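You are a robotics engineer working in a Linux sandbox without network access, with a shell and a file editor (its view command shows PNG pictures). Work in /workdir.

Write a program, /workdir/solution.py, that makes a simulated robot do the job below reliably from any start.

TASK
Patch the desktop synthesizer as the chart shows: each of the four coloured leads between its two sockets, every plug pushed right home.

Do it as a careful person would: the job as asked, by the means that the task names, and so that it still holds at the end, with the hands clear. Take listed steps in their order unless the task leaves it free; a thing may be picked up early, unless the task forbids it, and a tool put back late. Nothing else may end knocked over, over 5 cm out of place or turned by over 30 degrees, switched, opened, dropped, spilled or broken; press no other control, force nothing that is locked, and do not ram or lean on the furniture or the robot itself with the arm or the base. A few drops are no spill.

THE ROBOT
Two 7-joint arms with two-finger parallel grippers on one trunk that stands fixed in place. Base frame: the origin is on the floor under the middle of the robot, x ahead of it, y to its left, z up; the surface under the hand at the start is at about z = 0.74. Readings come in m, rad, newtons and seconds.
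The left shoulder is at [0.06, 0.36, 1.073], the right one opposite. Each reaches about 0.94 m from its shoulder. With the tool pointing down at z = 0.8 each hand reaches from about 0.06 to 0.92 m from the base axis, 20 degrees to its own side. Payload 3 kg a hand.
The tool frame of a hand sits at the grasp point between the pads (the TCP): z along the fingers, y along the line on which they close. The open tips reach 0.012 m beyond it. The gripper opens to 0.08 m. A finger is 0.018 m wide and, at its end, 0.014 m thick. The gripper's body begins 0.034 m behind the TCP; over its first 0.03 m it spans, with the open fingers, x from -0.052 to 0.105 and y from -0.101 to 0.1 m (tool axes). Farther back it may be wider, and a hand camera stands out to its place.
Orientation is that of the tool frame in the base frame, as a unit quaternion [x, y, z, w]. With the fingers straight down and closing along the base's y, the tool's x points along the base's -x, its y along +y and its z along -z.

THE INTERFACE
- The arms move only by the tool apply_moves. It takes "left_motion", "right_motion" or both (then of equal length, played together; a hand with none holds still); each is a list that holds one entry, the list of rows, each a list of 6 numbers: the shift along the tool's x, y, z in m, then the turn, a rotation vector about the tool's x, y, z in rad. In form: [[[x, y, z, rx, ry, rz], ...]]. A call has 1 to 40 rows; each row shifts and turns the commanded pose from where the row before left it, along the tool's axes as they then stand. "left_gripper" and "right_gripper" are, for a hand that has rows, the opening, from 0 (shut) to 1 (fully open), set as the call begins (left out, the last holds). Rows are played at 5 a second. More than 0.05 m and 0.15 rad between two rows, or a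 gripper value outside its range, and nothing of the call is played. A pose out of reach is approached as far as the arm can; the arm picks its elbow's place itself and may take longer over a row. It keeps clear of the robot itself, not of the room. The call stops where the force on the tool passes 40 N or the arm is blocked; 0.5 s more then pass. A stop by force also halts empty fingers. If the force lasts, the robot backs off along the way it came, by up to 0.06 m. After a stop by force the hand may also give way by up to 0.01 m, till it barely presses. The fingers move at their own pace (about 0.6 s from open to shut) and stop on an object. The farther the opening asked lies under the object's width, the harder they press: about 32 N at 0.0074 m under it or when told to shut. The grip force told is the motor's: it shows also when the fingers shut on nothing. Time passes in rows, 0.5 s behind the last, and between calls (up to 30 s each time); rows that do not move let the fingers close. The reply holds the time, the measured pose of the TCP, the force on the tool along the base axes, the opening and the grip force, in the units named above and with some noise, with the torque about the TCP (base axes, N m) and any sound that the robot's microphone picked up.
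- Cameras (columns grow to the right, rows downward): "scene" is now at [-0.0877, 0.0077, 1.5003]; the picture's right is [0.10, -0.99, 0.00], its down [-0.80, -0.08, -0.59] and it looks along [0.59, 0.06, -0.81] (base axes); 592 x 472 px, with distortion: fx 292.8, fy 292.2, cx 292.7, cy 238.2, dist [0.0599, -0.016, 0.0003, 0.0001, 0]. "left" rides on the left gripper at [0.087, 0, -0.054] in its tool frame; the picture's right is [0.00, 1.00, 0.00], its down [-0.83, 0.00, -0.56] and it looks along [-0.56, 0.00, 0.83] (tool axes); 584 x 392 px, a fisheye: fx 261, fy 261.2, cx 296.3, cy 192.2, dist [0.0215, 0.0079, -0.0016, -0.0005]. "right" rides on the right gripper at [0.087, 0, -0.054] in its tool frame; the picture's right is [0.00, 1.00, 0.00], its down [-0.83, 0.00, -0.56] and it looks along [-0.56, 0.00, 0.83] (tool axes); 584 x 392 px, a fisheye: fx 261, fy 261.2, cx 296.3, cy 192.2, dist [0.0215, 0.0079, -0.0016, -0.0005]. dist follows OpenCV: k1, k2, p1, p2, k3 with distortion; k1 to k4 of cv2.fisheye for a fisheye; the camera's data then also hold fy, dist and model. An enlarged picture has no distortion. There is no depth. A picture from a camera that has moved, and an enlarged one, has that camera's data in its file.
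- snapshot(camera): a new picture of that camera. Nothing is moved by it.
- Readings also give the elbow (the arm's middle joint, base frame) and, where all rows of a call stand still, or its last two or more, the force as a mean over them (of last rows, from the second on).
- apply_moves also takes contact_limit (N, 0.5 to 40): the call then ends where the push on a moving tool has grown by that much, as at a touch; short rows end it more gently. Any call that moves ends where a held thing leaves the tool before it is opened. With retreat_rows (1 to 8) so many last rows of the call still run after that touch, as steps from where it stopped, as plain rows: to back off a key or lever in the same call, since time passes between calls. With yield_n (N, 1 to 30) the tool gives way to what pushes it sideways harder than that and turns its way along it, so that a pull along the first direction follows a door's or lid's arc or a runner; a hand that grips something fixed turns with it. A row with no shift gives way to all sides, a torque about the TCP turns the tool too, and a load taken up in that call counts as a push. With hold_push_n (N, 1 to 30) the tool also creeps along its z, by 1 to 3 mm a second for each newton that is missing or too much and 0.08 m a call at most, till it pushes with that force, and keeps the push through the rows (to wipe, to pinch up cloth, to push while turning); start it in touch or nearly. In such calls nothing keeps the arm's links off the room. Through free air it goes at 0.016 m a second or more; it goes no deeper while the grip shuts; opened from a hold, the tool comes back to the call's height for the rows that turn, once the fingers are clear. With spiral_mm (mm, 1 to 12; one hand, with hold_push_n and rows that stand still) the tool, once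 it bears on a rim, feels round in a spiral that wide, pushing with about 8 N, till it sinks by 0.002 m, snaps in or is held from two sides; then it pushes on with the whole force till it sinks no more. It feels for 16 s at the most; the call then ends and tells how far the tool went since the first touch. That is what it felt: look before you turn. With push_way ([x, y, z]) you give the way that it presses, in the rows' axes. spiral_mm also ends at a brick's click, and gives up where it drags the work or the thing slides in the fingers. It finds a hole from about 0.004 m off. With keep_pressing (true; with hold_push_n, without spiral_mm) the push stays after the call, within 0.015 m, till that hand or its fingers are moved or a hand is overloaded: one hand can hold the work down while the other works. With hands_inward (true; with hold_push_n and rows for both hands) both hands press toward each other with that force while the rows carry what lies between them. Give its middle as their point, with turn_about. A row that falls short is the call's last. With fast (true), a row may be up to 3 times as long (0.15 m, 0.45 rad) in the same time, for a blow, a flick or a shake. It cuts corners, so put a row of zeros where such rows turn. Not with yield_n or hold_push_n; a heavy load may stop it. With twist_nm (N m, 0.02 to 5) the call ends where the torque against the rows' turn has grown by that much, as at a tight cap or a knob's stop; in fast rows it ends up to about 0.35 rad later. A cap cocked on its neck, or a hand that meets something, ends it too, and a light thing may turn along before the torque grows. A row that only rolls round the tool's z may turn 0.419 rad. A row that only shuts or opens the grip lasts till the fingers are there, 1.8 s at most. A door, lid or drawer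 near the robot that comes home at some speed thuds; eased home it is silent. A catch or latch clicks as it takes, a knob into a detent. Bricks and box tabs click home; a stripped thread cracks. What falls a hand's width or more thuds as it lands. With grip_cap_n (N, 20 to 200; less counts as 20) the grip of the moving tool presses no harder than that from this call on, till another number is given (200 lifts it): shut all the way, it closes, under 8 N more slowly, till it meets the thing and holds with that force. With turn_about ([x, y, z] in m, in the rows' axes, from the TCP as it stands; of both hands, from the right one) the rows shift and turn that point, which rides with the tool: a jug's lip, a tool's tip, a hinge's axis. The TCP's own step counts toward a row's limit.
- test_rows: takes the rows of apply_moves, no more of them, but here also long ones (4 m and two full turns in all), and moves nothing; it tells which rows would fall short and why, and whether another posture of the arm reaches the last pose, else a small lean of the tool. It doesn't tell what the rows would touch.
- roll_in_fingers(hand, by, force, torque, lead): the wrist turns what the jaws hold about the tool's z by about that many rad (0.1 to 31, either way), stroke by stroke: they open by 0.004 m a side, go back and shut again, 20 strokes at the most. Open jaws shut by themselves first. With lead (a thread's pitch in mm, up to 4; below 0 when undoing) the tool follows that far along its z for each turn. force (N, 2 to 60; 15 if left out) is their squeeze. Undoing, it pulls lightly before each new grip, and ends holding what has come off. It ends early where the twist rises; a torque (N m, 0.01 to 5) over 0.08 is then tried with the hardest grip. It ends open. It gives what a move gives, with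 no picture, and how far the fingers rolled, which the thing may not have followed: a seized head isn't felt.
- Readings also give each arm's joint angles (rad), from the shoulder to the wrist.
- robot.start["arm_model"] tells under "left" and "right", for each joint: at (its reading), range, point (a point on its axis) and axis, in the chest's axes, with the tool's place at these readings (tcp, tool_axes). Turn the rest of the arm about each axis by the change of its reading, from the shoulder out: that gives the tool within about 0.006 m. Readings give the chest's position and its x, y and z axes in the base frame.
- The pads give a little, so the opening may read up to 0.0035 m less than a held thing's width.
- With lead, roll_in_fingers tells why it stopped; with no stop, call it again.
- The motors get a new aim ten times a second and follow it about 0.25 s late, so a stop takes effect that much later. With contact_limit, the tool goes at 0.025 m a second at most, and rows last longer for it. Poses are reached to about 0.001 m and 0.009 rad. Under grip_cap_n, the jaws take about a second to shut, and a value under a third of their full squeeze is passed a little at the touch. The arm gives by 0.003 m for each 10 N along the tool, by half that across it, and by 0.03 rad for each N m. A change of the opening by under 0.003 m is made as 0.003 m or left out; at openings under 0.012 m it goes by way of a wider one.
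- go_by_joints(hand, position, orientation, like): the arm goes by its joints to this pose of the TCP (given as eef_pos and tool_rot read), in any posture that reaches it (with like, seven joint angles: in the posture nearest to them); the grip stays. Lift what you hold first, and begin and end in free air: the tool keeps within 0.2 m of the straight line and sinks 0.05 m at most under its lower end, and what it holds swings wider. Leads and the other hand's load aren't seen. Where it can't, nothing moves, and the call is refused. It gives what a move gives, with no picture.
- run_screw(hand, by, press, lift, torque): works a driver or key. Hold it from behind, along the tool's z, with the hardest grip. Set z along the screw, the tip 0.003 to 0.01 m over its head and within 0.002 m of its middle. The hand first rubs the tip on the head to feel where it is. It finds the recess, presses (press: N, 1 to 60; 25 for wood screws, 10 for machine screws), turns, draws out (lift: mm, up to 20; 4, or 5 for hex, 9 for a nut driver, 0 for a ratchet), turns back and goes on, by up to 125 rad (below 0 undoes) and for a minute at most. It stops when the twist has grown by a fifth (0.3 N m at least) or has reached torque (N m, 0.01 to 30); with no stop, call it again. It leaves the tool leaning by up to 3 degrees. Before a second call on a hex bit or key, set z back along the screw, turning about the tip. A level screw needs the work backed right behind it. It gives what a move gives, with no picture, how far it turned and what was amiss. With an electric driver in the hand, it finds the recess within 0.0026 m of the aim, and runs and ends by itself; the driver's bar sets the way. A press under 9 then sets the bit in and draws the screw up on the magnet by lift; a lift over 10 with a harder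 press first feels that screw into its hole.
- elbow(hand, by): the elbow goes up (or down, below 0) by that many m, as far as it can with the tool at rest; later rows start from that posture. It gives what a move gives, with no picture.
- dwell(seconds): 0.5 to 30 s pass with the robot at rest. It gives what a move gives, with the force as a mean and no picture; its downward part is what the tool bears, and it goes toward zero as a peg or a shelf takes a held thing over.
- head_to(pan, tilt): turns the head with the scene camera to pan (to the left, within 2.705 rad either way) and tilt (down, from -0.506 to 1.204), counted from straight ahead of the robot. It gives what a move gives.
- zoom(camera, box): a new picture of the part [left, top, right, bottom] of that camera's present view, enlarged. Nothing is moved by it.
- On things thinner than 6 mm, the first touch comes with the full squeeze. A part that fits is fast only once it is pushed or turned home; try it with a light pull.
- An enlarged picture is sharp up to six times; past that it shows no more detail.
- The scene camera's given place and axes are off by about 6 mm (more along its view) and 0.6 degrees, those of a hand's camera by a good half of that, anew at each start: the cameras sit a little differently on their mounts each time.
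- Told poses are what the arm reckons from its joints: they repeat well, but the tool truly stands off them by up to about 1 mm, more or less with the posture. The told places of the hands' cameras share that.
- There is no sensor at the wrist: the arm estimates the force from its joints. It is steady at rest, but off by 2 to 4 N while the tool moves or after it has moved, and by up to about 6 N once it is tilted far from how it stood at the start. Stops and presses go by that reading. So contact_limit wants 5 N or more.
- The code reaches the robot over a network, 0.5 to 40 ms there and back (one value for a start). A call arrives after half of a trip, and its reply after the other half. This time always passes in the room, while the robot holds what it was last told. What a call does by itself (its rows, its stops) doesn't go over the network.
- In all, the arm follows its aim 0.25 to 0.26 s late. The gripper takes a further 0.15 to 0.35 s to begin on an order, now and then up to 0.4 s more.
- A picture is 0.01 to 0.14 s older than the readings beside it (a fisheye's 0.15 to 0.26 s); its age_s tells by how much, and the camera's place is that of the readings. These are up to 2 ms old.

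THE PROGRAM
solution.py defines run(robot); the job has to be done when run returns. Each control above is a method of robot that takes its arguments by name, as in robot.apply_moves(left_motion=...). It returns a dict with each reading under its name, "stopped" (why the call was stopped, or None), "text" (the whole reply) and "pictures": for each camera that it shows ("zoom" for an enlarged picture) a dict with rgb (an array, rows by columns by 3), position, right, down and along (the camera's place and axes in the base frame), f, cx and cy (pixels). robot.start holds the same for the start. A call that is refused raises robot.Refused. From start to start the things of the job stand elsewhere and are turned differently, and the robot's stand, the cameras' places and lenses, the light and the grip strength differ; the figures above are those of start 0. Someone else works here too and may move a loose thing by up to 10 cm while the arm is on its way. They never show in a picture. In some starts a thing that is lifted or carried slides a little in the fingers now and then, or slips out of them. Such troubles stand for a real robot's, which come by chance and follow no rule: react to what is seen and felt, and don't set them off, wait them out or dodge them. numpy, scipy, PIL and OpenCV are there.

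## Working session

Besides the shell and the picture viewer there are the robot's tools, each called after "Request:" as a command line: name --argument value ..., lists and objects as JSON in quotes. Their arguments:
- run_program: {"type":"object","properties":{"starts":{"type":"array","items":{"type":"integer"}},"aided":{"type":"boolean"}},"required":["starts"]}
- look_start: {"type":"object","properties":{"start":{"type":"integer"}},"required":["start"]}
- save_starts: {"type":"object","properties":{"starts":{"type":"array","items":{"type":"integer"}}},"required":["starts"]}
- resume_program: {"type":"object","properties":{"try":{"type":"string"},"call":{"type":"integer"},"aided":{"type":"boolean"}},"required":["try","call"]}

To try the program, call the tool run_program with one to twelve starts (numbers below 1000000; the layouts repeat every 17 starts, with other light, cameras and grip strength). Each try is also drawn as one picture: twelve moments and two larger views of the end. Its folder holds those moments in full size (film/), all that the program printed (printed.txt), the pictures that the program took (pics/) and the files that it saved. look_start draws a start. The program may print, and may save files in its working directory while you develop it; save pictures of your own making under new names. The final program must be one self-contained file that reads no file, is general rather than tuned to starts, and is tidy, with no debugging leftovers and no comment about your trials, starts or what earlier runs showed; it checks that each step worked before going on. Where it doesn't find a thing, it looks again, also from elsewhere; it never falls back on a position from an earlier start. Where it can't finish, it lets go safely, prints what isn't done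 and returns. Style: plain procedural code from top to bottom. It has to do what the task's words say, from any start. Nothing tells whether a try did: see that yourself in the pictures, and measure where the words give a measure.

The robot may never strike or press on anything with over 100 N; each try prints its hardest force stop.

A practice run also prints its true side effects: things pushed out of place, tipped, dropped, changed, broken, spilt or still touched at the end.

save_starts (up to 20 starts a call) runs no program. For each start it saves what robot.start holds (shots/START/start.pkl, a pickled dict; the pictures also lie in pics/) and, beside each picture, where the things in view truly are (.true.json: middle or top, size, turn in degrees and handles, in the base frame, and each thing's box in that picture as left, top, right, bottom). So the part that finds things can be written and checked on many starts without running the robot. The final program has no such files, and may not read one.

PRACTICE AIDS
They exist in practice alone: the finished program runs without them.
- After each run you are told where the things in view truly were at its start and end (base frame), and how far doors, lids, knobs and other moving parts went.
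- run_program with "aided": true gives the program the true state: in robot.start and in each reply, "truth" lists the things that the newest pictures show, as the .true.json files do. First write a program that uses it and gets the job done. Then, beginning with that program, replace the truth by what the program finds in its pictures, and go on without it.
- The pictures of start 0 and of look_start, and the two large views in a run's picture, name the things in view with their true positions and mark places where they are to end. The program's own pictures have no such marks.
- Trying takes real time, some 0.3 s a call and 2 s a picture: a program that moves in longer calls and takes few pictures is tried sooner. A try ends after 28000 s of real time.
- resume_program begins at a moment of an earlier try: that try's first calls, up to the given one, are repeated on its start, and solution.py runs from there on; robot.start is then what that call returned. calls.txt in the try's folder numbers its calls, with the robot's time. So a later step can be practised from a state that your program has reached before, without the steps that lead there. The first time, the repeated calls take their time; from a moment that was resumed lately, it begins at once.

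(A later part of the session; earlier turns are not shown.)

View /workdir/m.png

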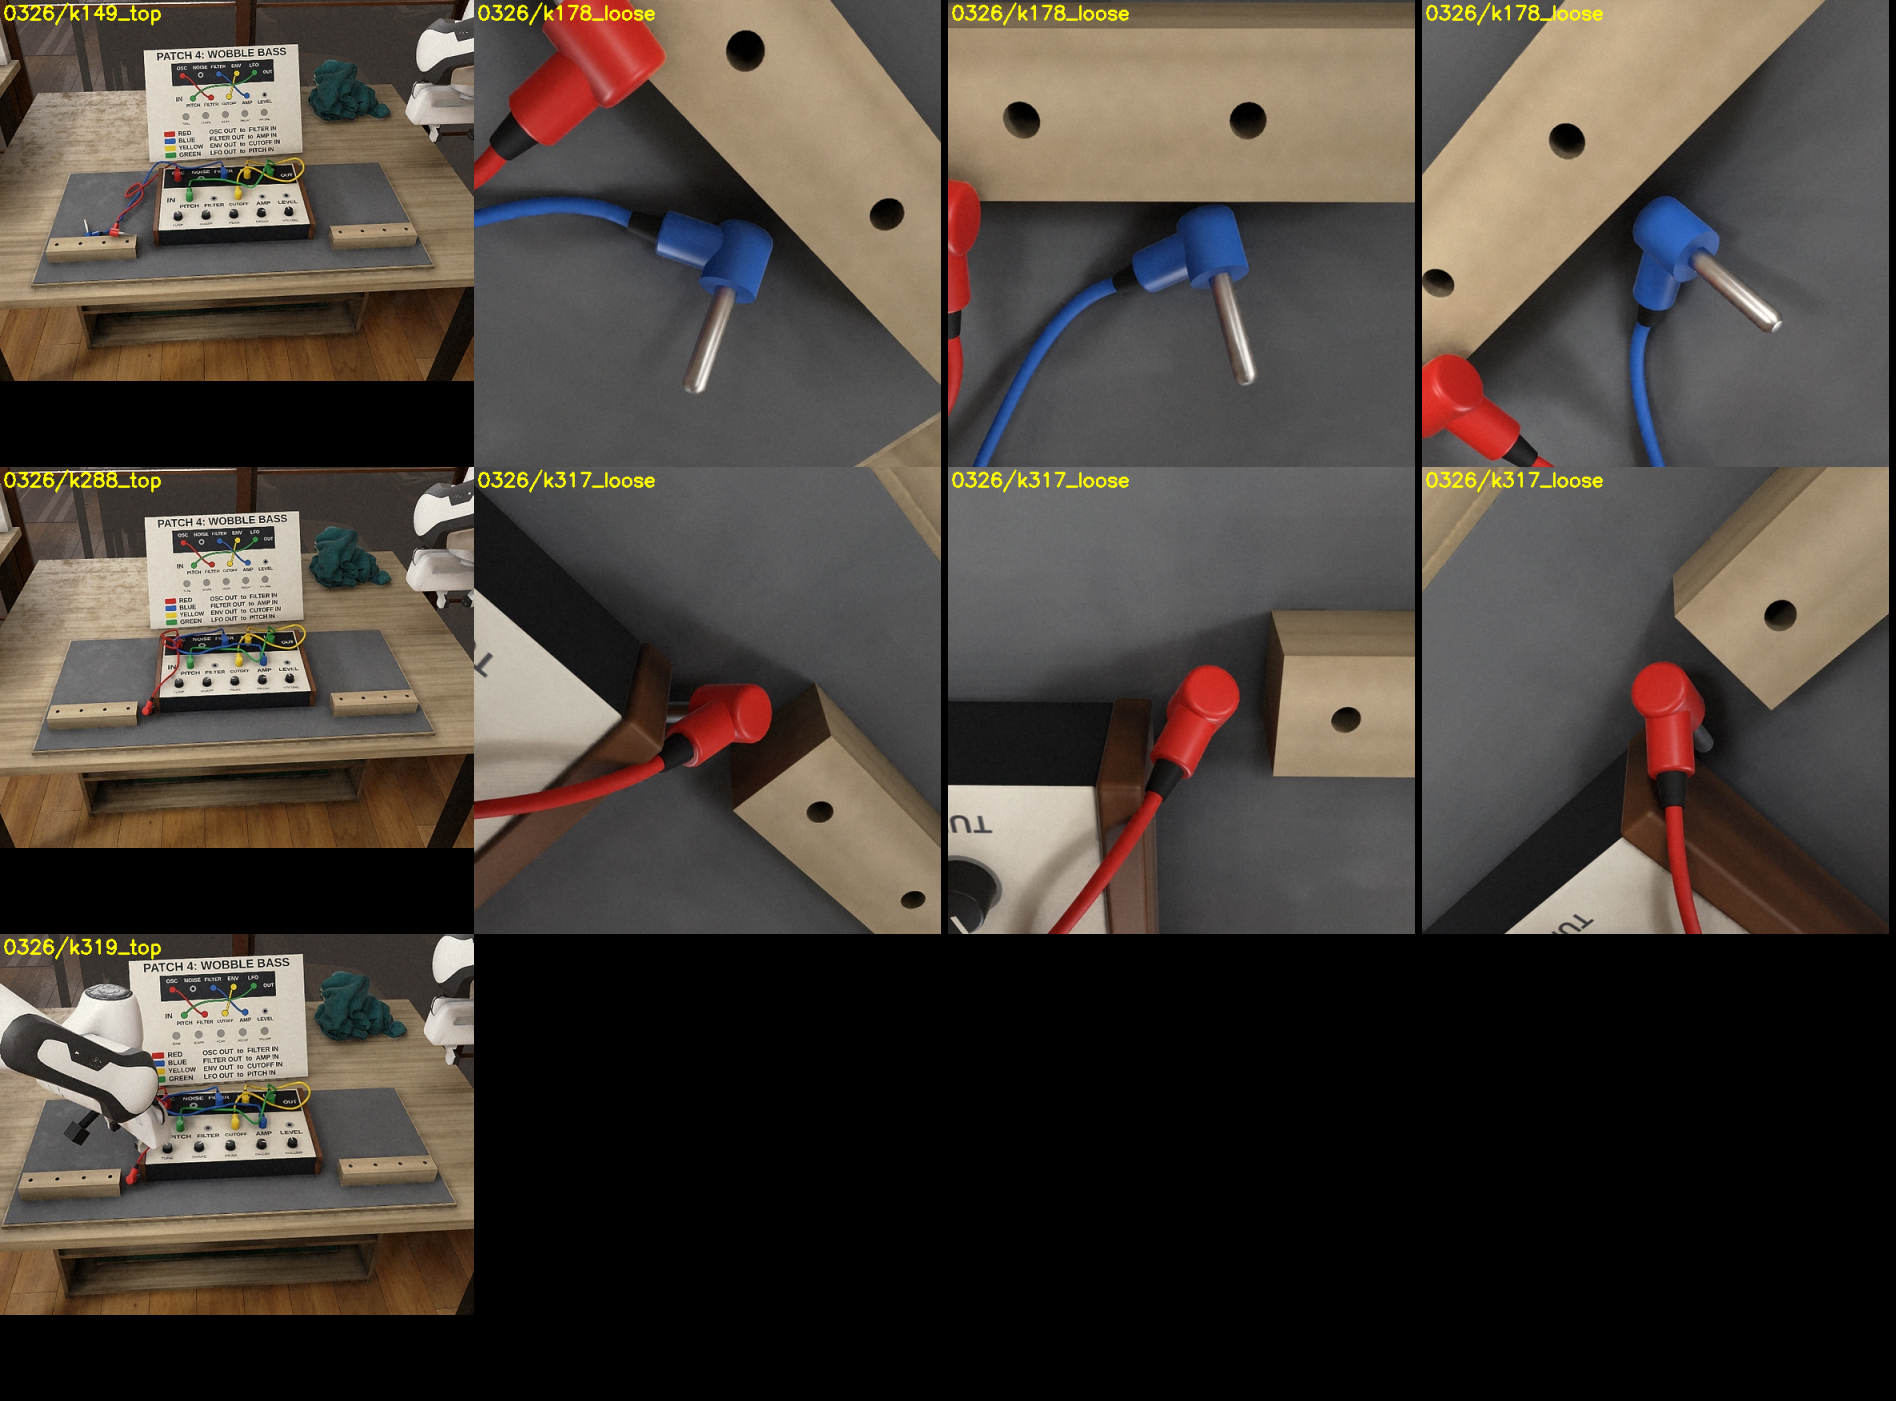

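```bash
cd /workdir; ls; wc -l src/*; cat build.sh; cat src/10_head.py src/20_move.py
```

```text
__pycache__
ba.py
build.sh
drift.py
e.py
ed.py
geo.py
ik.py
lg.sh
lib0.py
m.png
m1.png
meas.py
mont.py
off.py
pics
runs
shots
show.py
solution.py
src
src_v1
src_v2
src_v3
start0
t.py
t1.py
t2.out
t2.py
t3.py
t4.py
t5.py
tab.py
x.py
  131 src/10_head.py
  118 src/20_move.py
  217 src/30_see.py
   45 src/35_chart.py
  132 src/40_plug.py
   97 src/45_look.py
  497 src/50_patch.py
   40 src/90_run.py
   65 src/dev.py
 1342 total
#!/bin/bash
cd /workdir; cat src/[0-9]*.py src/dev.py $1 > solution.py; python3 -m pyflakes solution.py 2>/dev/null; python3 -m py_compile solution.py
"""Patch the desktop synthesizer as its chart shows."""
from contextlib import suppress
from types import SimpleNamespace

import cv2
import numpy as np
from scipy import ndimage
from scipy.optimize import least_squares
from scipy.spatial.transform import Rotation

# The patching board, in its own frame: u away from the player, v to the left, heights from the floor (m).
MAT_Z, RACK_Z, PANEL_Z = 0.7514, 0.7855, 0.8026
NAMES = ["OSC OUT", "NOISE OUT", "FILTER OUT", "ENV OUT", "LFO OUT",
         "PITCH IN", "FILTER IN", "CUTOFF IN", "AMP IN", "LEVEL IN"]
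SOCKETS = np.array([[0.058, 0.124 - 0.055 * k, PANEL_Z] for k in range(5)]
                   + [[-0.012, 0.096 - 0.055 * k, PANEL_Z] for k in range(5)])
HOLES = np.array([[-0.110, side * (0.225 + 0.048 * k), RACK_Z] for k in range(4) for side in (1, -1)])
PLACES = np.vstack([SOCKETS, HOLES])
KNOBS = np.array([[-0.065, 0.06 * k, PANEL_Z] for k in range(-2, 3)])

# A plug, in its own frame: the origin on its top, z down the pin, the side arm and the cord along -x (m).
BODY_R, BODY_L, BEVEL, PLUG_L, PIN_R = 0.008, 0.018, 0.0012, 0.048, 0.0032
ARM_R, ARM_Z, ARM_L, HEAD_Z = 0.006, 0.008, 0.023, 0.009
TIP_Z, HANG_L, HOME_SLACK = PLUG_L - HEAD_Z, 0.40, 0.002

# Hue (degrees), its tolerance and the least saturation of each lead.
COLOURS = {"red": (1, 10, 0.4), "blue": (221, 16, 0.3), "yellow": (45, 13, 0.62), "green": (118, 30, 0.3)}
PANEL_COLOUR = np.array([1.05, 1.0, 0.91])

# The robot.
SHOULDER = {"left": np.array([0.06, 0.36]), "right": np.array([0.06, -0.36])}
OTHER = {"left": "right", "right": "left"}
SIDE = {"left": 1, "right": -1}
DOWN = np.diag([-1.0, 1.0, -1.0])
UP = np.array([0.0, 0.0, 1.0])
FULL_GAP, GRIP_GAP, FULL_STRETCH, WRIST_RANGE = 0.08, 0.034, 0.796, (-3.5, 1.95)
EASY_POSTURE = [-0.2, 0.15, 0.0, 2.0, 0.0, 1.0, -0.2]
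CAMERA_PLACE = np.array([0.087, 0.0, -0.054])
CAMERA_AXES = np.array([[0.0, -0.826, -0.563], [1.0, 0.0, 0.0], [0.0, -0.563, 0.826]])

bot = SimpleNamespace(robot=None, now=None, lens={}, mount={}, gains={}, rise={}, board=np.zeros(4),
                      patch={}, standing={}, home=set())


class Trouble(Exception):
    """A step did not work."""


# ---------------------------------------------------------------- geometry

def turn(vector):
    return Rotation.from_rotvec(vector).as_matrix()


def turn_vector(rot):
    return Rotation.from_matrix(rot).as_rotvec()


def unit(vector):
    return vector / (np.linalg.norm(vector, axis=-1, keepdims=True) + 1e-12)


def wrap(angle):
    return (angle + np.pi) % (2 * np.pi) - np.pi


def steps(span, step):
    """Even steps from -span to span."""
    return np.arange(-round(span / step), round(span / step) + 1) * step


def spread(*axes):
    """Every combination of the values on the axes, one to a row."""
    return np.stack(np.meshgrid(*axes, indexing="ij"), -1).reshape(-1, len(axes))


def pointing(yaw, lean=0.0):
    """The fingers down, the hand's camera looking along yaw, the finger tips leaning that way."""
    return turn([0, 0, yaw]) @ turn([0, -lean, 0]) @ DOWN


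def heading(rot):
    """The yaw of a tool or plug frame, as pointing() takes it."""
    return np.arctan2(-rot[0, 1], rot[1, 1])


def on_board(points, board=None):
    """Board frame to base frame. A board's place is x, y, yaw and a small rise."""
    x, y, yaw, rise = bot.board if board is None else board
    return np.asarray(points) @ turn([0, 0, yaw]).T + [x, y, rise]


def to_board(points):
    x, y, yaw, rise = bot.board
    return (np.asarray(points) - [x, y, rise]) @ turn([0, 0, yaw])


def reach(hand, point):
    return np.linalg.norm(np.asarray(point)[..., :2] - SHOULDER[hand], axis=-1)


def to_wrist(hand, place, rot):
    """The way from the shoulder to the wrist."""
    return place - 0.19 * rot[:, 2] - np.r_[SHOULDER[hand], 1.073]


def bearing(hand, point):
    way = np.asarray(point)[:2] - SHOULDER[hand]
    return np.arctan2(way[1], way[0])


def wrist_angle(hand, place, rot):
    """The last joint's angle, roughly, with the tool at this pose and the elbow up."""
    x, y, _ = (0.6 * to_wrist(hand, place, rot) - 0.24 * UP) @ rot
    middle = np.mean(WRIST_RANGE)
    return middle + wrap(SIDE[hand] * np.arctan2(-y, -x) - middle)


def reaches(hand, place, rot):
    return (np.linalg.norm(to_wrist(hand, place, rot)) < FULL_STRETCH
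            and WRIST_RANGE[0] < wrist_angle(hand, place, rot) < WRIST_RANGE[1])


def within_reach(hand, place, limit):
    return place - np.r_[unit(place[:2] - SHOULDER[hand]) * max(0, reach(hand, place) - limit), 0]


def nearer_hand(point):
    return min(SIDE, key=lambda hand: reach(hand, point))


# ---------------------------------------------------------------- moving

def tool(hand):
    """The measured place and axes of a hand's tool."""
    return np.array(bot.now[hand + "_eef_pos"]), Rotation.from_quat(bot.now[hand + "_tool_rot"]).as_matrix()


def gap(hand):
    return bot.now[hand + "_finger_gap"]


def holds(hand):
    return 0.002 < gap(hand) < 0.02


def play(hand, rows, opening=None, **options):
    """Play rows with one hand; tells whether they all ran."""
    if opening is not None:
        options[hand + "_gripper"] = float(opening / FULL_GAP)
    for first in range(0, len(rows), 40):
        options[hand + "_motion"] = [np.asarray(rows[first:first + 40], float).tolist()]
        bot.now = bot.robot.apply_moves(**options)
        if bot.now["stopped"]:
            return False
    return True


def rows_through(hand, poses, step, count=None):
    """Rows that lead from where the tool is through the poses in straight lines."""
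    place, rot = tool(hand)
    rows = []
    for goal, goal_rot in poses:
        sine = np.cross(rot[:, 2], goal_rot[:, 2])
        tilt = unit(sine) * np.arctan2(np.linalg.norm(sine), rot[:, 2] @ goal_rot[:, 2])
        first, tilted, last = (wrist_angle(hand, *pose) for pose in ((place, rot), (goal, turn(tilt) @ rot), (goal, goal_rot)))
        roll = SIDE[hand] * (first + wrap(tilted - first) - last)
        needed = max(1, np.linalg.norm(goal - place) / step, np.hypot(roll, np.linalg.norm(tilt)) / 0.11)
        shares = np.linspace(0, 1, (count or int(np.ceil(needed))) + 1)
        rots = [turn(tilt * share) @ rot @ turn(roll * share * UP) for share in shares]
        rows += [np.r_[(goal - place) @ before * shares[1], turn_vector(before.T @ after)]
                 for before, after in zip(rots, rots[1:])]
        place, rot = goal, goal_rot
    return rows


def travel(hand, poses, step=0.035, opening=None, within=0.003, **options):
    """Go through the poses and end near the last; tells whether the tool got there."""
    goal, goal_rot = poses[-1]
    for _ in range(3):
        if not play(hand, rows_through(hand, poses, step), opening, **options):
            return False
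        place, rot = tool(hand)
        off, askew = np.linalg.norm(goal - place), np.linalg.norm(turn_vector(rot.T @ goal_rot))
        if off < within and askew < max(0.015, 8 * within):
            break
        poses = poses[-1:]
    return off < max(within, 0.003) and askew < 0.04


def go(hand, place, rot, **options):
    return travel(hand, [(np.asarray(place, float), rot)], **options)


def go_together(poses):
    """Both hands at once, each to its pose."""
    bot.now = bot.robot.apply_moves(**{hand + "_motion": [np.array(rows_through(hand, [pose], 0.035, 40)).tolist()]
                                       for hand, pose in poses.items()})


def shift(hand, way, **options):
    place, rot = tool(hand)
    return go(hand, place + way, rot, **options)


def fingers(hand, opening):
    play(hand, np.zeros((4, 6)), opening)


def push_down(hand, force, rows, **options):
    """Press straight down; tells whether something was heard to snap in."""
    play(hand, np.zeros((rows, 6)), hold_push_n=force, push_way=(-UP @ tool(hand)[1]).tolist(), **options)
    return "snap" in bot.now["text"] or "click" in bot.now["text"]


def withdraw(hand):
    """Let go and rise straight up."""
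    if bot.now[hand + "_ft_force"][2] > 10:
        push_down(hand, 5, rows=4)
    play(hand, np.outer([0.002, 0, 0, 0, 0.012, 0.016, 0.016], np.r_[UP @ tool(hand)[1], 0, 0, 0]), GRIP_GAP)


def approach(hand, place, rot, opening=None):
    """Go over everything on the board to a pose."""
    here, here_rot = tool(hand)
    over = lambda point: np.r_[point[:2], max(point[2], 0.865)]
    if not travel(hand, [(over(here), here_rot), (over(place), rot), (place, rot)], opening=opening):
        raise Trouble(f"the {hand} hand did not get where it was sent")


def rest(hand):
    """Up and out to the hand's own side, with the elbow brought back up if it has wandered off."""
    place, rot = tool(hand)
    aside = np.array([0.62, 0.48 * SIDE[hand], 1.03])
    if np.linalg.norm(place - aside) > 0.01:
        travel(hand, [(np.r_[place[:2], max(place[2], 0.93)], rot), (aside, DOWN)], within=0.01)
        if abs(bot.now[hand + "_joint angles"][2]) > 0.4:
            with suppress(bot.robot.Refused):
                bot.now = bot.robot.go_by_joints(hand=hand, position=aside.tolist(), orientation=[0, 1, 0, 0],
                                                 like=EASY_POSTURE)


def use(hand):
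    """Make room for a hand, and take the heights as its own camera measured them."""
    if not holds(OTHER[hand]):
        rest(OTHER[hand])
    bot.board[3] = bot.rise[hand]
```

```bash
cd /workdir; cat src/50_patch.py src/90_run.py src/dev.py
```

```text
# ---------------------------------------------------------------- holding a plug
# A hold is the middle of the plug's head in the tool's frame, and the lean of the tool at which the pin is upright.

CARRY_Z, GRIP_DEPTH, PAD_MIDDLE = 0.834, 0.006, 0.0065
LEANS = np.radians([0, 5, 10, 15, 20])


def easiest_yaw(hand, point, lean, wanted, swing):
    """The yaw nearest to the wanted one at which a hand reaches a point with this lean; None if there is none."""
    for yaw in sorted(wanted + steps(swing, 0.087), key=lambda yaw: abs(yaw - wanted)):
        if reaches(hand, point, pointing(yaw, lean)):
            return yaw
    return None


def plan_move(hand, point, plug_yaw, socket):
    """The cost, lean and yaw with which a hand best takes a plug to a socket; None if it can't."""
    plans = []
    for lean in LEANS:
        here = easiest_yaw(hand, point, lean, plug_yaw, 0.53)
        there = easiest_yaw(hand, on_board(SOCKETS[socket]) + BODY_L * UP, lean, bot.board[2], 1.05)
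        if here is not None and there is not None:
            plans.append((lean + abs(here - plug_yaw) + 0.3 * abs(there - bot.board[2]), lean, here))
    return min(plans, default=None)


def must_hold(hand):
    if not holds(hand):
        raise Trouble(f"the plug slipped out of the {hand} hand")


def grip(hand, point, plug_rot, lean, opening=GRIP_GAP):
    """Come down along a plug's axis and shut the fingers on its head. Gives the hold."""
    rot = plug_rot @ turn([0, -lean, 0])
    place = point + (GRIP_DEPTH - HEAD_Z) * plug_rot[:, 2] - PAD_MIDDLE * rot[:, 2]
    approach(hand, place - 0.03 * plug_rot[:, 2], rot, opening)
    if not go(hand, place, rot, step=0.008, within=0.0008, contact_limit=10):
        raise Trouble("something is in the way of the fingers")
    fingers(hand, 0.0)
    if not 0.012 < gap(hand) < 0.0175:
        fingers(hand, opening)
        raise Trouble("the fingers did not close on the plug's head")
    place, rot = tool(hand)
    return (point - place) @ rot * [1, 0, 1], lean


def clear_sides(hand, point, yaw):
    """Pass the open fingers along both sides of a standing plug, to push away what lies against it."""
    rot = pointing(yaw)
    approach(hand, point + rot @ [0.03, 0, -0.04], rot, 0.028)
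    go(hand, point + rot @ [0.03, 0, -0.006], rot, step=0.008, contact_limit=8)
    shift(hand, rot @ [-0.05, 0, 0], step=0.008, contact_limit=12)
    shift(hand, 0.04 * UP)


def pick(colour, place, sockets):
    """Draw a plug out of where it stands, with a hand that can take it to its socket. Gives the hand and the hold."""
    foot = on_board(PLACES[place])
    hand = max(SIDE, key=lambda hand: SIDE[hand] * PLACES[place, 1]) if place >= len(SOCKETS) else nearer_hand(foot)
    for attempt in range(3):
        plug = look_at(hand, colour, place)
        if plug is None:
            raise Trouble(f"no {colour} plug stands where one was seen")
        point, yaw, proud = plug
        plan = plan_move(hand, point, yaw, sockets[hand])
        note("plan", colour, NAMES[sockets[hand]], hand, plan)
        if plan is None:
            hand = OTHER[hand]
            continue
        axis = unit(point - foot + 0.008 * UP) if proud > 0.005 else UP
        try:
            held = grip(hand, point, turn(np.cross(UP, axis)) @ pointing(plan[2]), plan[1])
        except Trouble as trouble:
            note("TROUBLE", trouble)
            shift(hand, 0.04 * UP)
            clear_sides(hand, point, yaw)
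            continue
        bot.home.discard(place)
        bot.standing[colour].remove(place)
        shift(hand, (0.045 - proud) * axis, step=0.015)
        must_hold(hand)
        return hand, held
    raise Trouble(f"the {colour} plug cannot be taken")


def holding(hand, held):
    """The middle of the held plug's head and its axes in the base frame."""
    place, rot = tool(hand)
    return place + rot @ held[0], rot @ turn([0, held[1], 0])


def tip(hand, held):
    point, rot = holding(hand, held)
    return point + TIP_Z * rot[:, 2]


def tip_at(held, point, yaw):
    """The tool's pose that puts the held plug's tip on the point, with the pin as upright as the hand may lean."""
    rot = pointing(yaw, np.clip(held[1], -0.6, 0.5))
    return point - rot @ (held[0] + TIP_Z * turn([0, held[1], 0])[:, 2]), rot


def socket_yaw(hand, held, socket):
    yaw = easiest_yaw(hand, on_board(SOCKETS[socket]) + BODY_L * UP, np.clip(held[1], -0.6, 0.5), bot.board[2], np.pi)
    if yaw is None:
        raise Trouble(f"the {hand} hand cannot reach {NAMES[socket]} as it holds the plug")
    return yaw


def carry(hand, held, socket):
    """Bring the held plug over a socket, by way of the strip between the two rows."""
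    goal, yaw = SOCKETS[socket], socket_yaw(hand, held, socket)
    lane, side = max(goal[0], 0.02), np.clip(to_board(tip(hand, held))[1], -0.2, 0.2)
    place, rot = tool(hand)
    way = [(place + max(0, CARRY_Z - tip(hand, held)[2]) * UP, rot)]
    way += [tip_at(held, on_board([u, v, CARRY_Z]), yaw)
            for u, v in ((lane, side), (lane, goal[1] + 0.2 * side), goal[:2])]
    arrived = travel(hand, way, step=0.025)
    must_hold(hand)
    if not arrived:
        raise Trouble(f"the plug did not get to {NAMES[socket]}")


# ---------------------------------------------------------------- plugging in

def watching_pose(hand, point, plug_yaw):
    """A pose from which a hand's camera sees a plug at this point and yaw from the side, past what the hand holds."""
    wanted = -1.13 * SIDE[hand]
    for yaw in sorted(steps(2.0, 0.087), key=lambda yaw: abs(yaw - wanted)):
        pose = point + turn(yaw * UP) @ [-0.17, 0.045 * SIDE[hand] * holds(hand), 0.09], pointing(yaw, 0.58)
        if abs(np.sin(yaw - plug_yaw)) > 0.75 and reaches(hand, *pose):
            return pose
    raise Trouble(f"the {hand} hand cannot look at the plug from the side")


def two_views(hand, held, socket):
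    """The held plug over its socket, through its own hand's camera and from the side through the other's."""
    view = snapshot(hand)
    seen, pixels = sight_sockets(view, 0.008)
    fit_board([(view, seen, pixels)])
    mouth, watcher = on_board(SOCKETS[socket]), OTHER[hand]
    go(watcher, *watching_pose(watcher, mouth + 0.035 * UP, heading(tool(hand)[1])), within=0.01,
       opening=None if holds(watcher) else 0.06)
    own, side = (close_up(camera, tip(hand, held) + 0.012 * UP, 0.055) for camera in (hand, watcher))
    ring = find_ring(side, socket, mouth, 0.009)
    if ring is not None:
        side["eye"] = side["eye"] + mouth - ring
    keep("side", side, own, held, tool(hand), socket, bot.board, seen, ring)
    return own, side, bool(seen) or ring is not None


def measure_hold(hand, colour, held, views):
    """How the plug sits in the fingers now; it may have slid or turned, though seldom by much."""
    point, rot = holding(hand, held)
    place, tool_rot = tool(hand)
    least, seen = 0.7, held
    for swing, slide in ((0.32, 0.005), (2.4, 0.009)):
        rots = [rot @ turn([0, pitch, 0]) for pitch in steps(swing, 0.08)]
        shifts = spread(steps(slide, 0.001), [0], steps(slide, 0.001)) @ rot.T
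        rough = best_fit(views, colour, point, rots, shifts, 0.0012, 0.8)[:2]
        head, axes, score = closer_fit(views, colour, *rough, [1, 1, 1, 0, 1, 1], 0.8)
        note("fit", (head - point) @ rot * 1000, np.degrees(np.arctan2(*(axes[:, 2] @ rot)[[0, 2]])), score)
        if score > least:
            seen = (head - place) @ tool_rot, np.arctan2(*(axes[:, 2] @ tool_rot)[[0, 2]])
        if score > 1.0:
            break
        least = max(score + 0.15, 0.75)
    return seen


def cord_across(views, mouth, margin):
    """If a cord runs within a margin of a socket's middle: its nearest point and the way to push it off. Else None."""
    points = spread(steps(0.03, 0.0015), steps(0.03, 0.0015), np.arange(0.002, 0.026, 0.002))
    filled = np.max([np.min([sample(mask(view, colour), project(view, mouth + points[:, None]))[:, 0]
                             for view in views], axis=0) for colour in COLOURS], axis=0) > 0.5
    points = points[filled] * [1, 1, 0]
    away = np.linalg.norm(points, axis=1)
    if np.sum(away < margin) < 4:
        return None
    near = points[away < away.min() + 0.008]
    along = np.linalg.svd(near - near.mean(axis=0), full_matrices=False)[2][0]
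    way = np.cross(UP, along)
    side = near.mean(axis=0) @ way
    way *= np.sign(side if abs(side) > 0.004 else points[away < 0.028].mean(axis=0) @ way) or 1
    note("cord", near.mean(axis=0) * 1000, way, len(near))
    return mouth + near.mean(axis=0), way


def sweep(hand, held, yaw, mouth, cord, way):
    """Push a cord aside with the held plug's pin."""
    first, last = cord - 0.011 * way, mouth + 0.03 * way
    go(hand, *tip_at(held, first + 0.012 * UP, yaw))
    travel(hand, [tip_at(held, point + 0.0015 * UP, yaw) for point in (first, last)], step=0.005, contact_limit=7)
    shift(hand, 0.025 * UP - 0.003 * way, step=0.01)


def enter(hand, held, yaw, point):
    """Lower the pin onto a point; tells whether it found a hole there."""
    depth = lambda: point[2] - tip(hand, held)[2]
    go(hand, *tip_at(held, point + 0.004 * UP, yaw), step=0.012, within=0.0006, contact_limit=10)
    if not go(hand, *tip_at(held, point - 0.010 * UP, yaw), step=0.002, contact_limit=7) and depth() < 0.006:
        note("touched", depth() * 1000)
        push_down(hand, 9, rows=6, yield_n=3)
        note("eased", (tip(hand, held) - point) * 1000, bot.now[hand + "_ft_force"])
    must_hold(hand)
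    if depth() < 0.006:
        shift(hand, (depth() + 0.004) * UP)
    return depth() > 0.006


def plug_in(hand, colour, held, socket):
    """Take the held plug to a socket, put it in and push it home."""
    misses, followed = 0, False
    carry(hand, held, socket)
    for attempt in range(8):
        yaw = socket_yaw(hand, held, socket)
        go(hand, *tip_at(held, on_board(SOCKETS[socket]) + 0.013 * UP, yaw), step=0.012, contact_limit=10)
        *views, sighted = two_views(hand, held, socket)
        must_hold(hand)
        was, held, mouth = held, measure_hold(hand, colour, held, views), on_board(SOCKETS[socket])
        if not -0.7 < held[1] < 0.65:
            raise Trouble("the plug has turned too far in the fingers")
        if not sighted and not followed:
            follow_board(hand)
            carry(hand, held, socket)
            followed = True
            continue
        if abs(held[1] - was[1]) > 0.12:
            continue
        cord = cord_across(views, mouth, BODY_R + 0.002 - 0.0015 * min(attempt, 3))
        if cord and attempt < 6:
            sweep(hand, held, yaw, mouth, *cord)
            continue
        angles = np.arange(6 if misses else 0) * np.pi / 3
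        spots = [mouth] + [mouth + 0.0022 * turn(angle * UP)[:, 0] for angle in angles]
        if not any(enter(hand, held, yaw, spot) for spot in spots):
            misses += 1
            continue
        snapped = held[1] < 0.39 and any(push_down(hand, 30, rows=14, yield_n=3) for _ in range(2))
        note("pushed", snapped, (tip(hand, held) - mouth) * 1000, bot.now[hand + "_ft_force"])
        if snapped or held[1] >= 0.39 or attempt > 3:
            withdraw(hand)
            bot.standing[colour].append(socket)
            view = close_up(hand, mouth + 0.012 * UP, 0.04)
            keep("seated", view, colour, mouth)
            plug = standing_plug([view], colour, mouth, 0)
            if snapped and plug and plug[2] < HOME_SLACK:
                bot.home.add(socket)
            return
        shift(hand, (mouth[2] + 0.013 - tip(hand, held)[2]) * UP, step=0.012)
        must_hold(hand)
    raise Trouble(f"the {colour} plug does not go into {NAMES[socket]}")


def press_home(colour, socket):
    """Press on a plug that stands in its socket with the shut fingers; tells whether it is home then."""
    hand = nearer_hand(on_board(SOCKETS[socket]))
    for presses in (2, 1, 0):
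        plug = look_at(hand, colour, socket)
        if plug is None:
            raise Trouble(f"the {colour} plug is not in {NAMES[socket]}")
        if not presses or (presses == 1 and plug[2] < HOME_SLACK):
            return plug[2] < HOME_SLACK
        top = on_board(SOCKETS[socket]) + (BODY_L + plug[2]) * UP
        yaw = bearing(hand, top)
        rot = pointing(yaw, next((lean for lean in LEANS if reaches(hand, top, pointing(yaw, lean))), 0))
        approach(hand, top + 0.008 * UP - 0.012 * rot[:, 2], rot, 0.0)
        shift(hand, -0.012 * UP, step=0.003, contact_limit=7)
        push_down(hand, 30, rows=16)
        withdraw(hand)


# ---------------------------------------------------------------- fetching a plug that lies loose

HANDOVER, HIGH_REACH = np.array([0.52, 0.13, 0.96]), 0.61


def body_clears(place, rot):
    """Whether the gripper's body keeps off the mat and all that stands on it, with the tool at this pose."""
    tops = [level_grid(middle, half_u, half_v, 0.01).reshape(-1, 3) for middle, half_u, half_v in (
        ([0, 0, MAT_Z], 0.3, 0.6), ([0, 0, PANEL_Z], 0.1, 0.17), (HOLES[::2].mean(axis=0), 0.02, 0.1),
        (HOLES[1::2].mean(axis=0), 0.02, 0.1))]
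    for foot, height in [(knob, 0.013) for knob in KNOBS] + [(PLACES[k], BODY_L) for k in sum(bot.standing.values(), [])]:
        tops.append(level_grid(foot + height * UP, 0.01, 0.01, 0.01).reshape(-1, 3))
    x, y, z = ((on_board(np.vstack(tops)) - place) @ rot).T
    bar, mounts = (abs(x) < 0.03) & (abs(y) < 0.105), (-0.056 < x) & (x < 0.112) & (abs(y) < 0.021)
    return not np.any(bar & (z < -0.031) | mounts & (z < -0.043))


def pinch(hand, target, rots):
    """Lift a thin thing with the finger tips, in the first of these attitudes that has room; tells whether it held."""
    poses = [(target - 0.007 * rot[:, 2], rot) for rot in rots]
    place, rot = next((pose for pose in poses if reaches(hand, *pose) and body_clears(*pose)), (None, None))
    if place is None:
        return False
    approach(hand, place - 0.035 * rot[:, 2], rot, 0.022)
    if not go(hand, place, rot, step=0.004, contact_limit=7):
        shift(hand, 0.0005 * UP)
    note("pinch", to_board(target), heading(rot), rot[:, 2], (tool(hand)[0] - place) @ rot * 1000)
    if np.linalg.norm(tool(hand)[0] - place) < 0.009:
        fingers(hand, 0.0)
        shift(hand, 0.04 * UP, step=0.015)
        note("pinched", gap(hand))
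        if holds(hand):
            return True
    withdraw(hand)
    return False


def take_pin(hand, point, rot):
    """Pinch a lying plug's pin, so that its head stands out on the flat side of the gripper."""
    pin = rot[:, 2]
    return pinch(hand, point + 0.03 * pin,
                 [pointing(np.arctan2(-pin[1], -pin[0]) + swing, lean - np.arcsin(pin[2]))
                  for swing in (0, 0.25, -0.25, 0.45, -0.45) for lean in (0.1, 0.0, 0.25, -0.15, 0.45, 0.7)
                  if lean - np.arcsin(pin[2]) > -0.8])


def take_lying(colour, lying):
    """Pinch one of the lying plugs anyhow, as a handle to lift the lead by. Gives the hand."""
    for near in sorted(lying, key=lambda point: -point[2]):
        hand = nearer_hand(near)
        point, rot, score = lying_plug(hand, colour, near)
        if score > 0.6 and take_pin(hand, point, rot):
            return hand
    raise Trouble(f"no lying {colour} plug can be taken")


def lying_plug(hand, colour, near):
    views, = look_from(hand, np.r_[near[:2], 0.89], (0.8, 0.0, -0.8), [near], 0.06)
    keep("loose", list(views), colour, near)
    return loose_plug(views, colour, near + spread(*[steps(0.014, 0.002)] * 3))


def offer(holder, axes, spot):
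    """Hold out the head of a plug that is held by its pin, with these axes in the tool. Gives the way to face it."""
    lean = 0.785 + np.arcsin(axes[2, 2]) / 2
    facings = SIDE[holder] * (1.5 + np.array([0, -0.25, 0.25, -0.5, 0.5, -0.75]))
    facing = min(facings, key=lambda facing: max(2.2, abs(
        wrist_angle(OTHER[holder], spot, pointing(facing - np.pi, lean) @ axes) - np.mean(WRIST_RANGE))))
    (place, rot), offered = tool(holder), pointing(facing - np.pi, lean)
    way = [(np.r_[place[:2], max(place[2], 0.89)], rot), (spot + offered @ (0.03 * axes[:, 2] - 0.007 * UP), offered)]
    arrived = travel(holder, way, contact_limit=10)
    must_hold(holder)
    if not arrived:
        raise Trouble("the lead is caught")
    return facing


def hand_over(holder, colour, plug_rot, spot, socket):
    """The free hand takes the head of a plug that the other holds by its pin. Gives its hold."""
    hand, axes = OTHER[holder], tool(holder)[1].T @ plug_rot
    plan = plan_move(hand, spot, bot.board[2], socket)
    for _ in range(3):
        axes = turn(-np.arctan2(axes[1, 2], axes[0, 2]) * UP) @ axes
        facing = offer(holder, axes, spot)
        offered = tool(holder)[1]
        point, rot, score = offered_plug(look_round(hand, spot, facing, 0.06), colour, spot, offered @ axes, offered[:, 1])
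        must_hold(holder)
        if score < 0.6:
            continue
        axes = offered.T @ rot
        if reaches(hand, point, rot):
            go(hand, point - 0.1 * rot[:, 2], rot, within=0.02, opening=0.028)
            try:
                held = grip(hand, point, rot, plan[1] if plan else LEANS[-1], 0.028)
            except Trouble as trouble:
                note("TROUBLE", trouble)
                shift(hand, -0.1 * rot[:, 2])
                continue
            fingers(holder, 0.022)
            shift(holder, 0.05 * rot[:, 2] - 0.02 * offered[:, 2])
            return held
    raise Trouble(f"the {colour} plug cannot be handed over")


def hoist(hand, lying):
    """Raise the held end of a lead over its lying plug until that hangs free."""
    rot = pointing(bot.board[2])
    above = within_reach(hand, np.r_[lying[:2] + 0.05 * rot[:2, 0], HANDOVER[2] + HANG_L], HIGH_REACH)
    shift(hand, max(0, 0.93 - tool(hand)[0][2]) * UP, step=0.02, contact_limit=12)
    raised = travel(hand, [(np.r_[above[:2], 1.0], rot), (above, rot)], within=0.02, contact_limit=12)
    must_hold(hand)
    if not raised:
        raise Trouble("the lead is caught")


def take_hanging(holder, colour, socket):
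    """Turn the hanging plug's head to the free hand, which takes it. Gives that hand's hold."""
    hand, yaw = OTHER[holder], heading(tool(holder)[1])
    spot, facing = HANDOVER * [1, SIDE[holder], 1], 1.6 * SIDE[holder]
    offset = 0.04 * turn(yaw * UP)[:, 0] - HANG_L * UP
    plan = plan_move(hand, spot, bot.board[2], socket)
    for _ in range(6):
        go(holder, within_reach(holder, spot - offset, HIGH_REACH), pointing(yaw), step=0.012, within=0.02)
        bot.now = bot.robot.dwell(seconds=12)
        must_hold(holder)
        near = tool(holder)[0] + offset
        point, rot, score = loose_plug(look_round(hand, near, facing, 0.15), colour,
                                       near + spread(steps(0.13, 0.003), steps(0.13, 0.003), steps(0.07, 0.003)))
        swing = 0.8
        if score > 0.6:
            offset = point - tool(holder)[0]
            swing = wrap(facing - np.arctan2(rot[1, 2], rot[0, 2]))
        if score > 0.7 and abs(swing) < 0.5 and np.linalg.norm(point - spot) < 0.09 and point[2] > spot[2] - 0.03:
            try:
                return grip(hand, point, rot, plan[1] if plan else LEANS[-1])
            except Trouble as trouble:
                note("TROUBLE", trouble)
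                shift(hand, -0.08 * rot[:, 2])
        shift(hand, turn(facing * UP) @ [-0.08, 0, 0], within=0.02)
        angle = wrist_angle(holder, tool(holder)[0], pointing(yaw + swing))
        swing -= SIDE[holder] * (angle - np.clip(angle, *WRIST_RANGE))
        yaw, offset = yaw + swing, turn(swing * UP) @ offset
    raise Trouble(f"the hanging {colour} plug cannot be taken")


def fetch(colour, socket, near):
    holder = nearer_hand(near)
    point, rot, score = lying_plug(holder, colour, near)
    if not (score > 0.6 and take_pin(holder, point, rot)):
        raise Trouble("no pin")
    spot = on_board([-0.13, np.clip(PLACES[bot.standing[colour][0], 1], -0.15, 0.15), 0.93])
    held = hand_over(holder, colour, rot, spot, socket)
    use(OTHER[holder])
    plug_in(OTHER[holder], colour, held, socket)


def rescue(colour):
    """Patch a lead with a plug that lies loose: lifted by its other end it hangs, and the free hand can take it."""
    shares = [dict(zip(SIDE, pair)) for pair in (bot.patch[colour], bot.patch[colour][::-1])]
    sockets = min(shares, key=lambda share: max(reach(hand, on_board(SOCKETS[share[hand]])) for hand in SIDE))
    lying = lying_plugs(colour)
    for place, foot in enumerate(on_board(PLACES)):
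        if any(np.linalg.norm(point - foot - HEAD_Z * UP) < 0.014 for point in lying):
            if look_at(nearer_hand(foot), colour, place):
                bot.standing[colour].append(place)
                return
    if bot.standing[colour]:
        holder, held = pick(colour, bot.standing[colour][0], sockets)
    else:
        holder, held = take_lying(colour, lying), None
    hand, place = OTHER[holder], tool(holder)[0]
    try:
        hoist(holder, max(lying, key=lambda point: np.linalg.norm(point - place), default=place))
        other_held = take_hanging(holder, colour, sockets[hand])
        mouth, yaw = on_board(SOCKETS[sockets[hand]]), socket_yaw(hand, other_held, sockets[hand])
        go_together({holder: watching_pose(holder, mouth + 0.14 * UP, yaw),
                     hand: tip_at(other_held, mouth + [-0.06, 0.02 * SIDE[hand], 0.09], yaw)})
        use(hand)
        plug_in(hand, colour, other_held, sockets[hand])
    finally:
        let_go(hand)
        if held is not None and holds(holder):
            use(holder)
            plug_in(holder, colour, held, sockets[holder])
        let_go(holder)


# ---------------------------------------------------------------- the job

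def let_go(hand):
    """Set down what a hand holds and take the hand away."""
    if holds(hand):
        place, rot = tool(hand)
        go(hand, np.r_[place[:2], np.clip(place[2], 0.88, 0.93)], pointing(heading(rot)), within=0.02)
        shift(hand, -0.18 * UP, contact_limit=7)
        withdraw(hand)
    rest(hand)


def patch_end(colour, socket, may_rescue):
    """Get a plug of this colour home in the socket, from wherever the lead's plugs are."""
    unsure = False
    for _ in range(6):
        try:
            if unsure:
                take_stock(colour)
            standing, unsure = bot.standing[colour], False
            if socket in bot.home or (len(standing) < 2 and not may_rescue):
                return
            if len(standing) < 2:
                rescue(colour)
            elif socket in standing and press_home(colour, socket):
                bot.home.add(socket)
            else:
                source = socket if socket in standing else max(set(standing) - bot.home)
                hand, held = pick(colour, source, dict.fromkeys(SIDE, socket))
                plug_in(hand, colour, held, socket)
        except Trouble as trouble:
            note("TROUBLE", trouble)
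            unsure = True
            for hand in SIDE:
                let_go(hand)
            keep("top", close_up("scene", on_board([0, 0, PANEL_Z]), 0.45))
            note("lies", [(to_board(t["centre"]), t["tilt"]) for t in _truth[0] or [] if t["name"] == colour + " angled plug"])


def patch_all():
    """Outputs first, then inputs, the inner leads before the outer; so the cords keep off the sockets still wanted."""
    colours = sorted(COLOURS, key=lambda colour: min(bot.standing[colour], default=0))
    for end, may_rescue in ((0, True), (1, False), (1, True), (0, True)):
        for colour in colours:
            patch_end(colour, bot.patch[colour][end], may_rescue)
    for _ in range(2):
        before = set(bot.home)
        look_over()
        note("looked over", before - bot.home)
        if bot.home == before:
            break
        for colour in colours:
            for socket in before & set(bot.patch[colour]):
                patch_end(colour, socket, True)


def run(robot):
    bot.robot, bot.now = robot, robot.start
    bot.lens = dict(robot.start["pictures"])
    bot.mount = {camera: np.zeros(6) for camera in bot.lens}
    bot.gains = {camera: np.ones(3) for camera in bot.lens}
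    try:
        find_board()
        bot.patch = read_chart()
        for hand in SIDE:
            calibrate(hand)
            rest(hand)
        bot.standing = survey_racks()
        note("racks", bot.standing)
        patch_all()
    except (Trouble, robot.Refused) as trouble:
        print("Stopped:", trouble)
    for hand in SIDE:
        let_go(hand)
    keep("top", close_up("scene", on_board([0, 0, PANEL_Z]), 0.45))
    undone = [f"{colour} in {NAMES[socket]}" for colour, pair in bot.patch.items() for socket in pair
              if socket not in bot.home]
    print("Not done:", ", ".join(undone) or "any of the patch") if undone or not bot.patch else print("Patched.")


# ---- development only
import pickle as _pickle, time as _time
np.set_printoptions(precision=3, suppress=True, linewidth=200)
_count = [0]
_kept = [0]
_cap = [800]
def note(*a):
    f = lambda x: round(float(x), 3) if isinstance(x, (float, np.floating)) else tuple(map(f, x)) if isinstance(x, tuple) else x
    print(f"[{_count[0]}]", *map(f, a), flush=True, file=open("log.txt", "a"))
def keep(tag, *a):
    _kept[0] += 1
    def small(x):
        if isinstance(x, dict) and "rgb" in x: return dict(x, rgb=x["rgb"].clip(0, 255).round().astype(np.uint8), masks={})
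        if isinstance(x, list): return [small(y) for y in x]
        return x
    a = tuple(small(x) for x in a)
    _pickle.dump((a, _truth[0]), open(f"k{_count[0]:03d}_{tag}.pkl", "wb"))
_truth = [None]
class _Rec:
    def __init__(s, r):
        s.r = r; s.start = r.start; s.Refused = r.Refused; _truth[0] = r.start.get("truth")
    def __getattr__(s, name):
        def call(**k):
            _count[0] += 1
            if _count[0] > _cap[0]: raise SystemError("call cap")
            out = getattr(s.r, name)(**k)
            if out.get("pictures") and "truth" in out: _truth[0] = out["truth"]
            line = name
            if name == "apply_moves":
                h = "left" if "left_motion" in k else "right"
                heard = [l for l in out["text"].split("\n") if l.startswith("heard")]
                line = f"{h} n={len(k[h+'_motion'][0])} {({a: b for a, b in k.items() if 'motion' not in a})} -> t={out['time']} {out[h+'_eef_pos']} F={out[h+'_ft_force']} T={out[h+'_ft_torque']} gap={out[h+'_finger_gap']} q={out[h+'_joint angles']} {heard or ''} {(out['stopped'] or '')[:110]}"
            open("trace.txt", "a").write(f"{_count[0]} {line}\n")
            _pickle.dump((_count[0], dict(vars(bot), robot=None, now=None, lens=None)), open(f"state.pkl", "ab"))
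            return out
        return call
_run = run
def run(robot):
    t = _time.time()
    try:
        _run(_Rec(robot))
    finally:
        note("real time", _time.time() - t)


def _restore(robot, folder, call):
    import json, glob
    f = open(f"/workdir/runs/{folder}/state.pkl", "rb")
    try:
        while True:
            n, st = _pickle.load(f)
            if n > call: break
            state = st
    except EOFError:
        pass
    vars(bot).update(state)
    bot.robot, bot.now, bot.lens = robot, robot.start, {}
    for cam in ("scene", "left", "right"):
        p = sorted(glob.glob(f"/workdir/runs/*{folder[3:]}/pics/*_{cam}.json"))[-1]
        v = {k: np.array(x) if isinstance(x, list) else x for k, x in json.load(open(p)).items()}
        v["rgb"] = cv2.imread(p[:-4] + "png")
        bot.lens[cam] = v
    settle()
```

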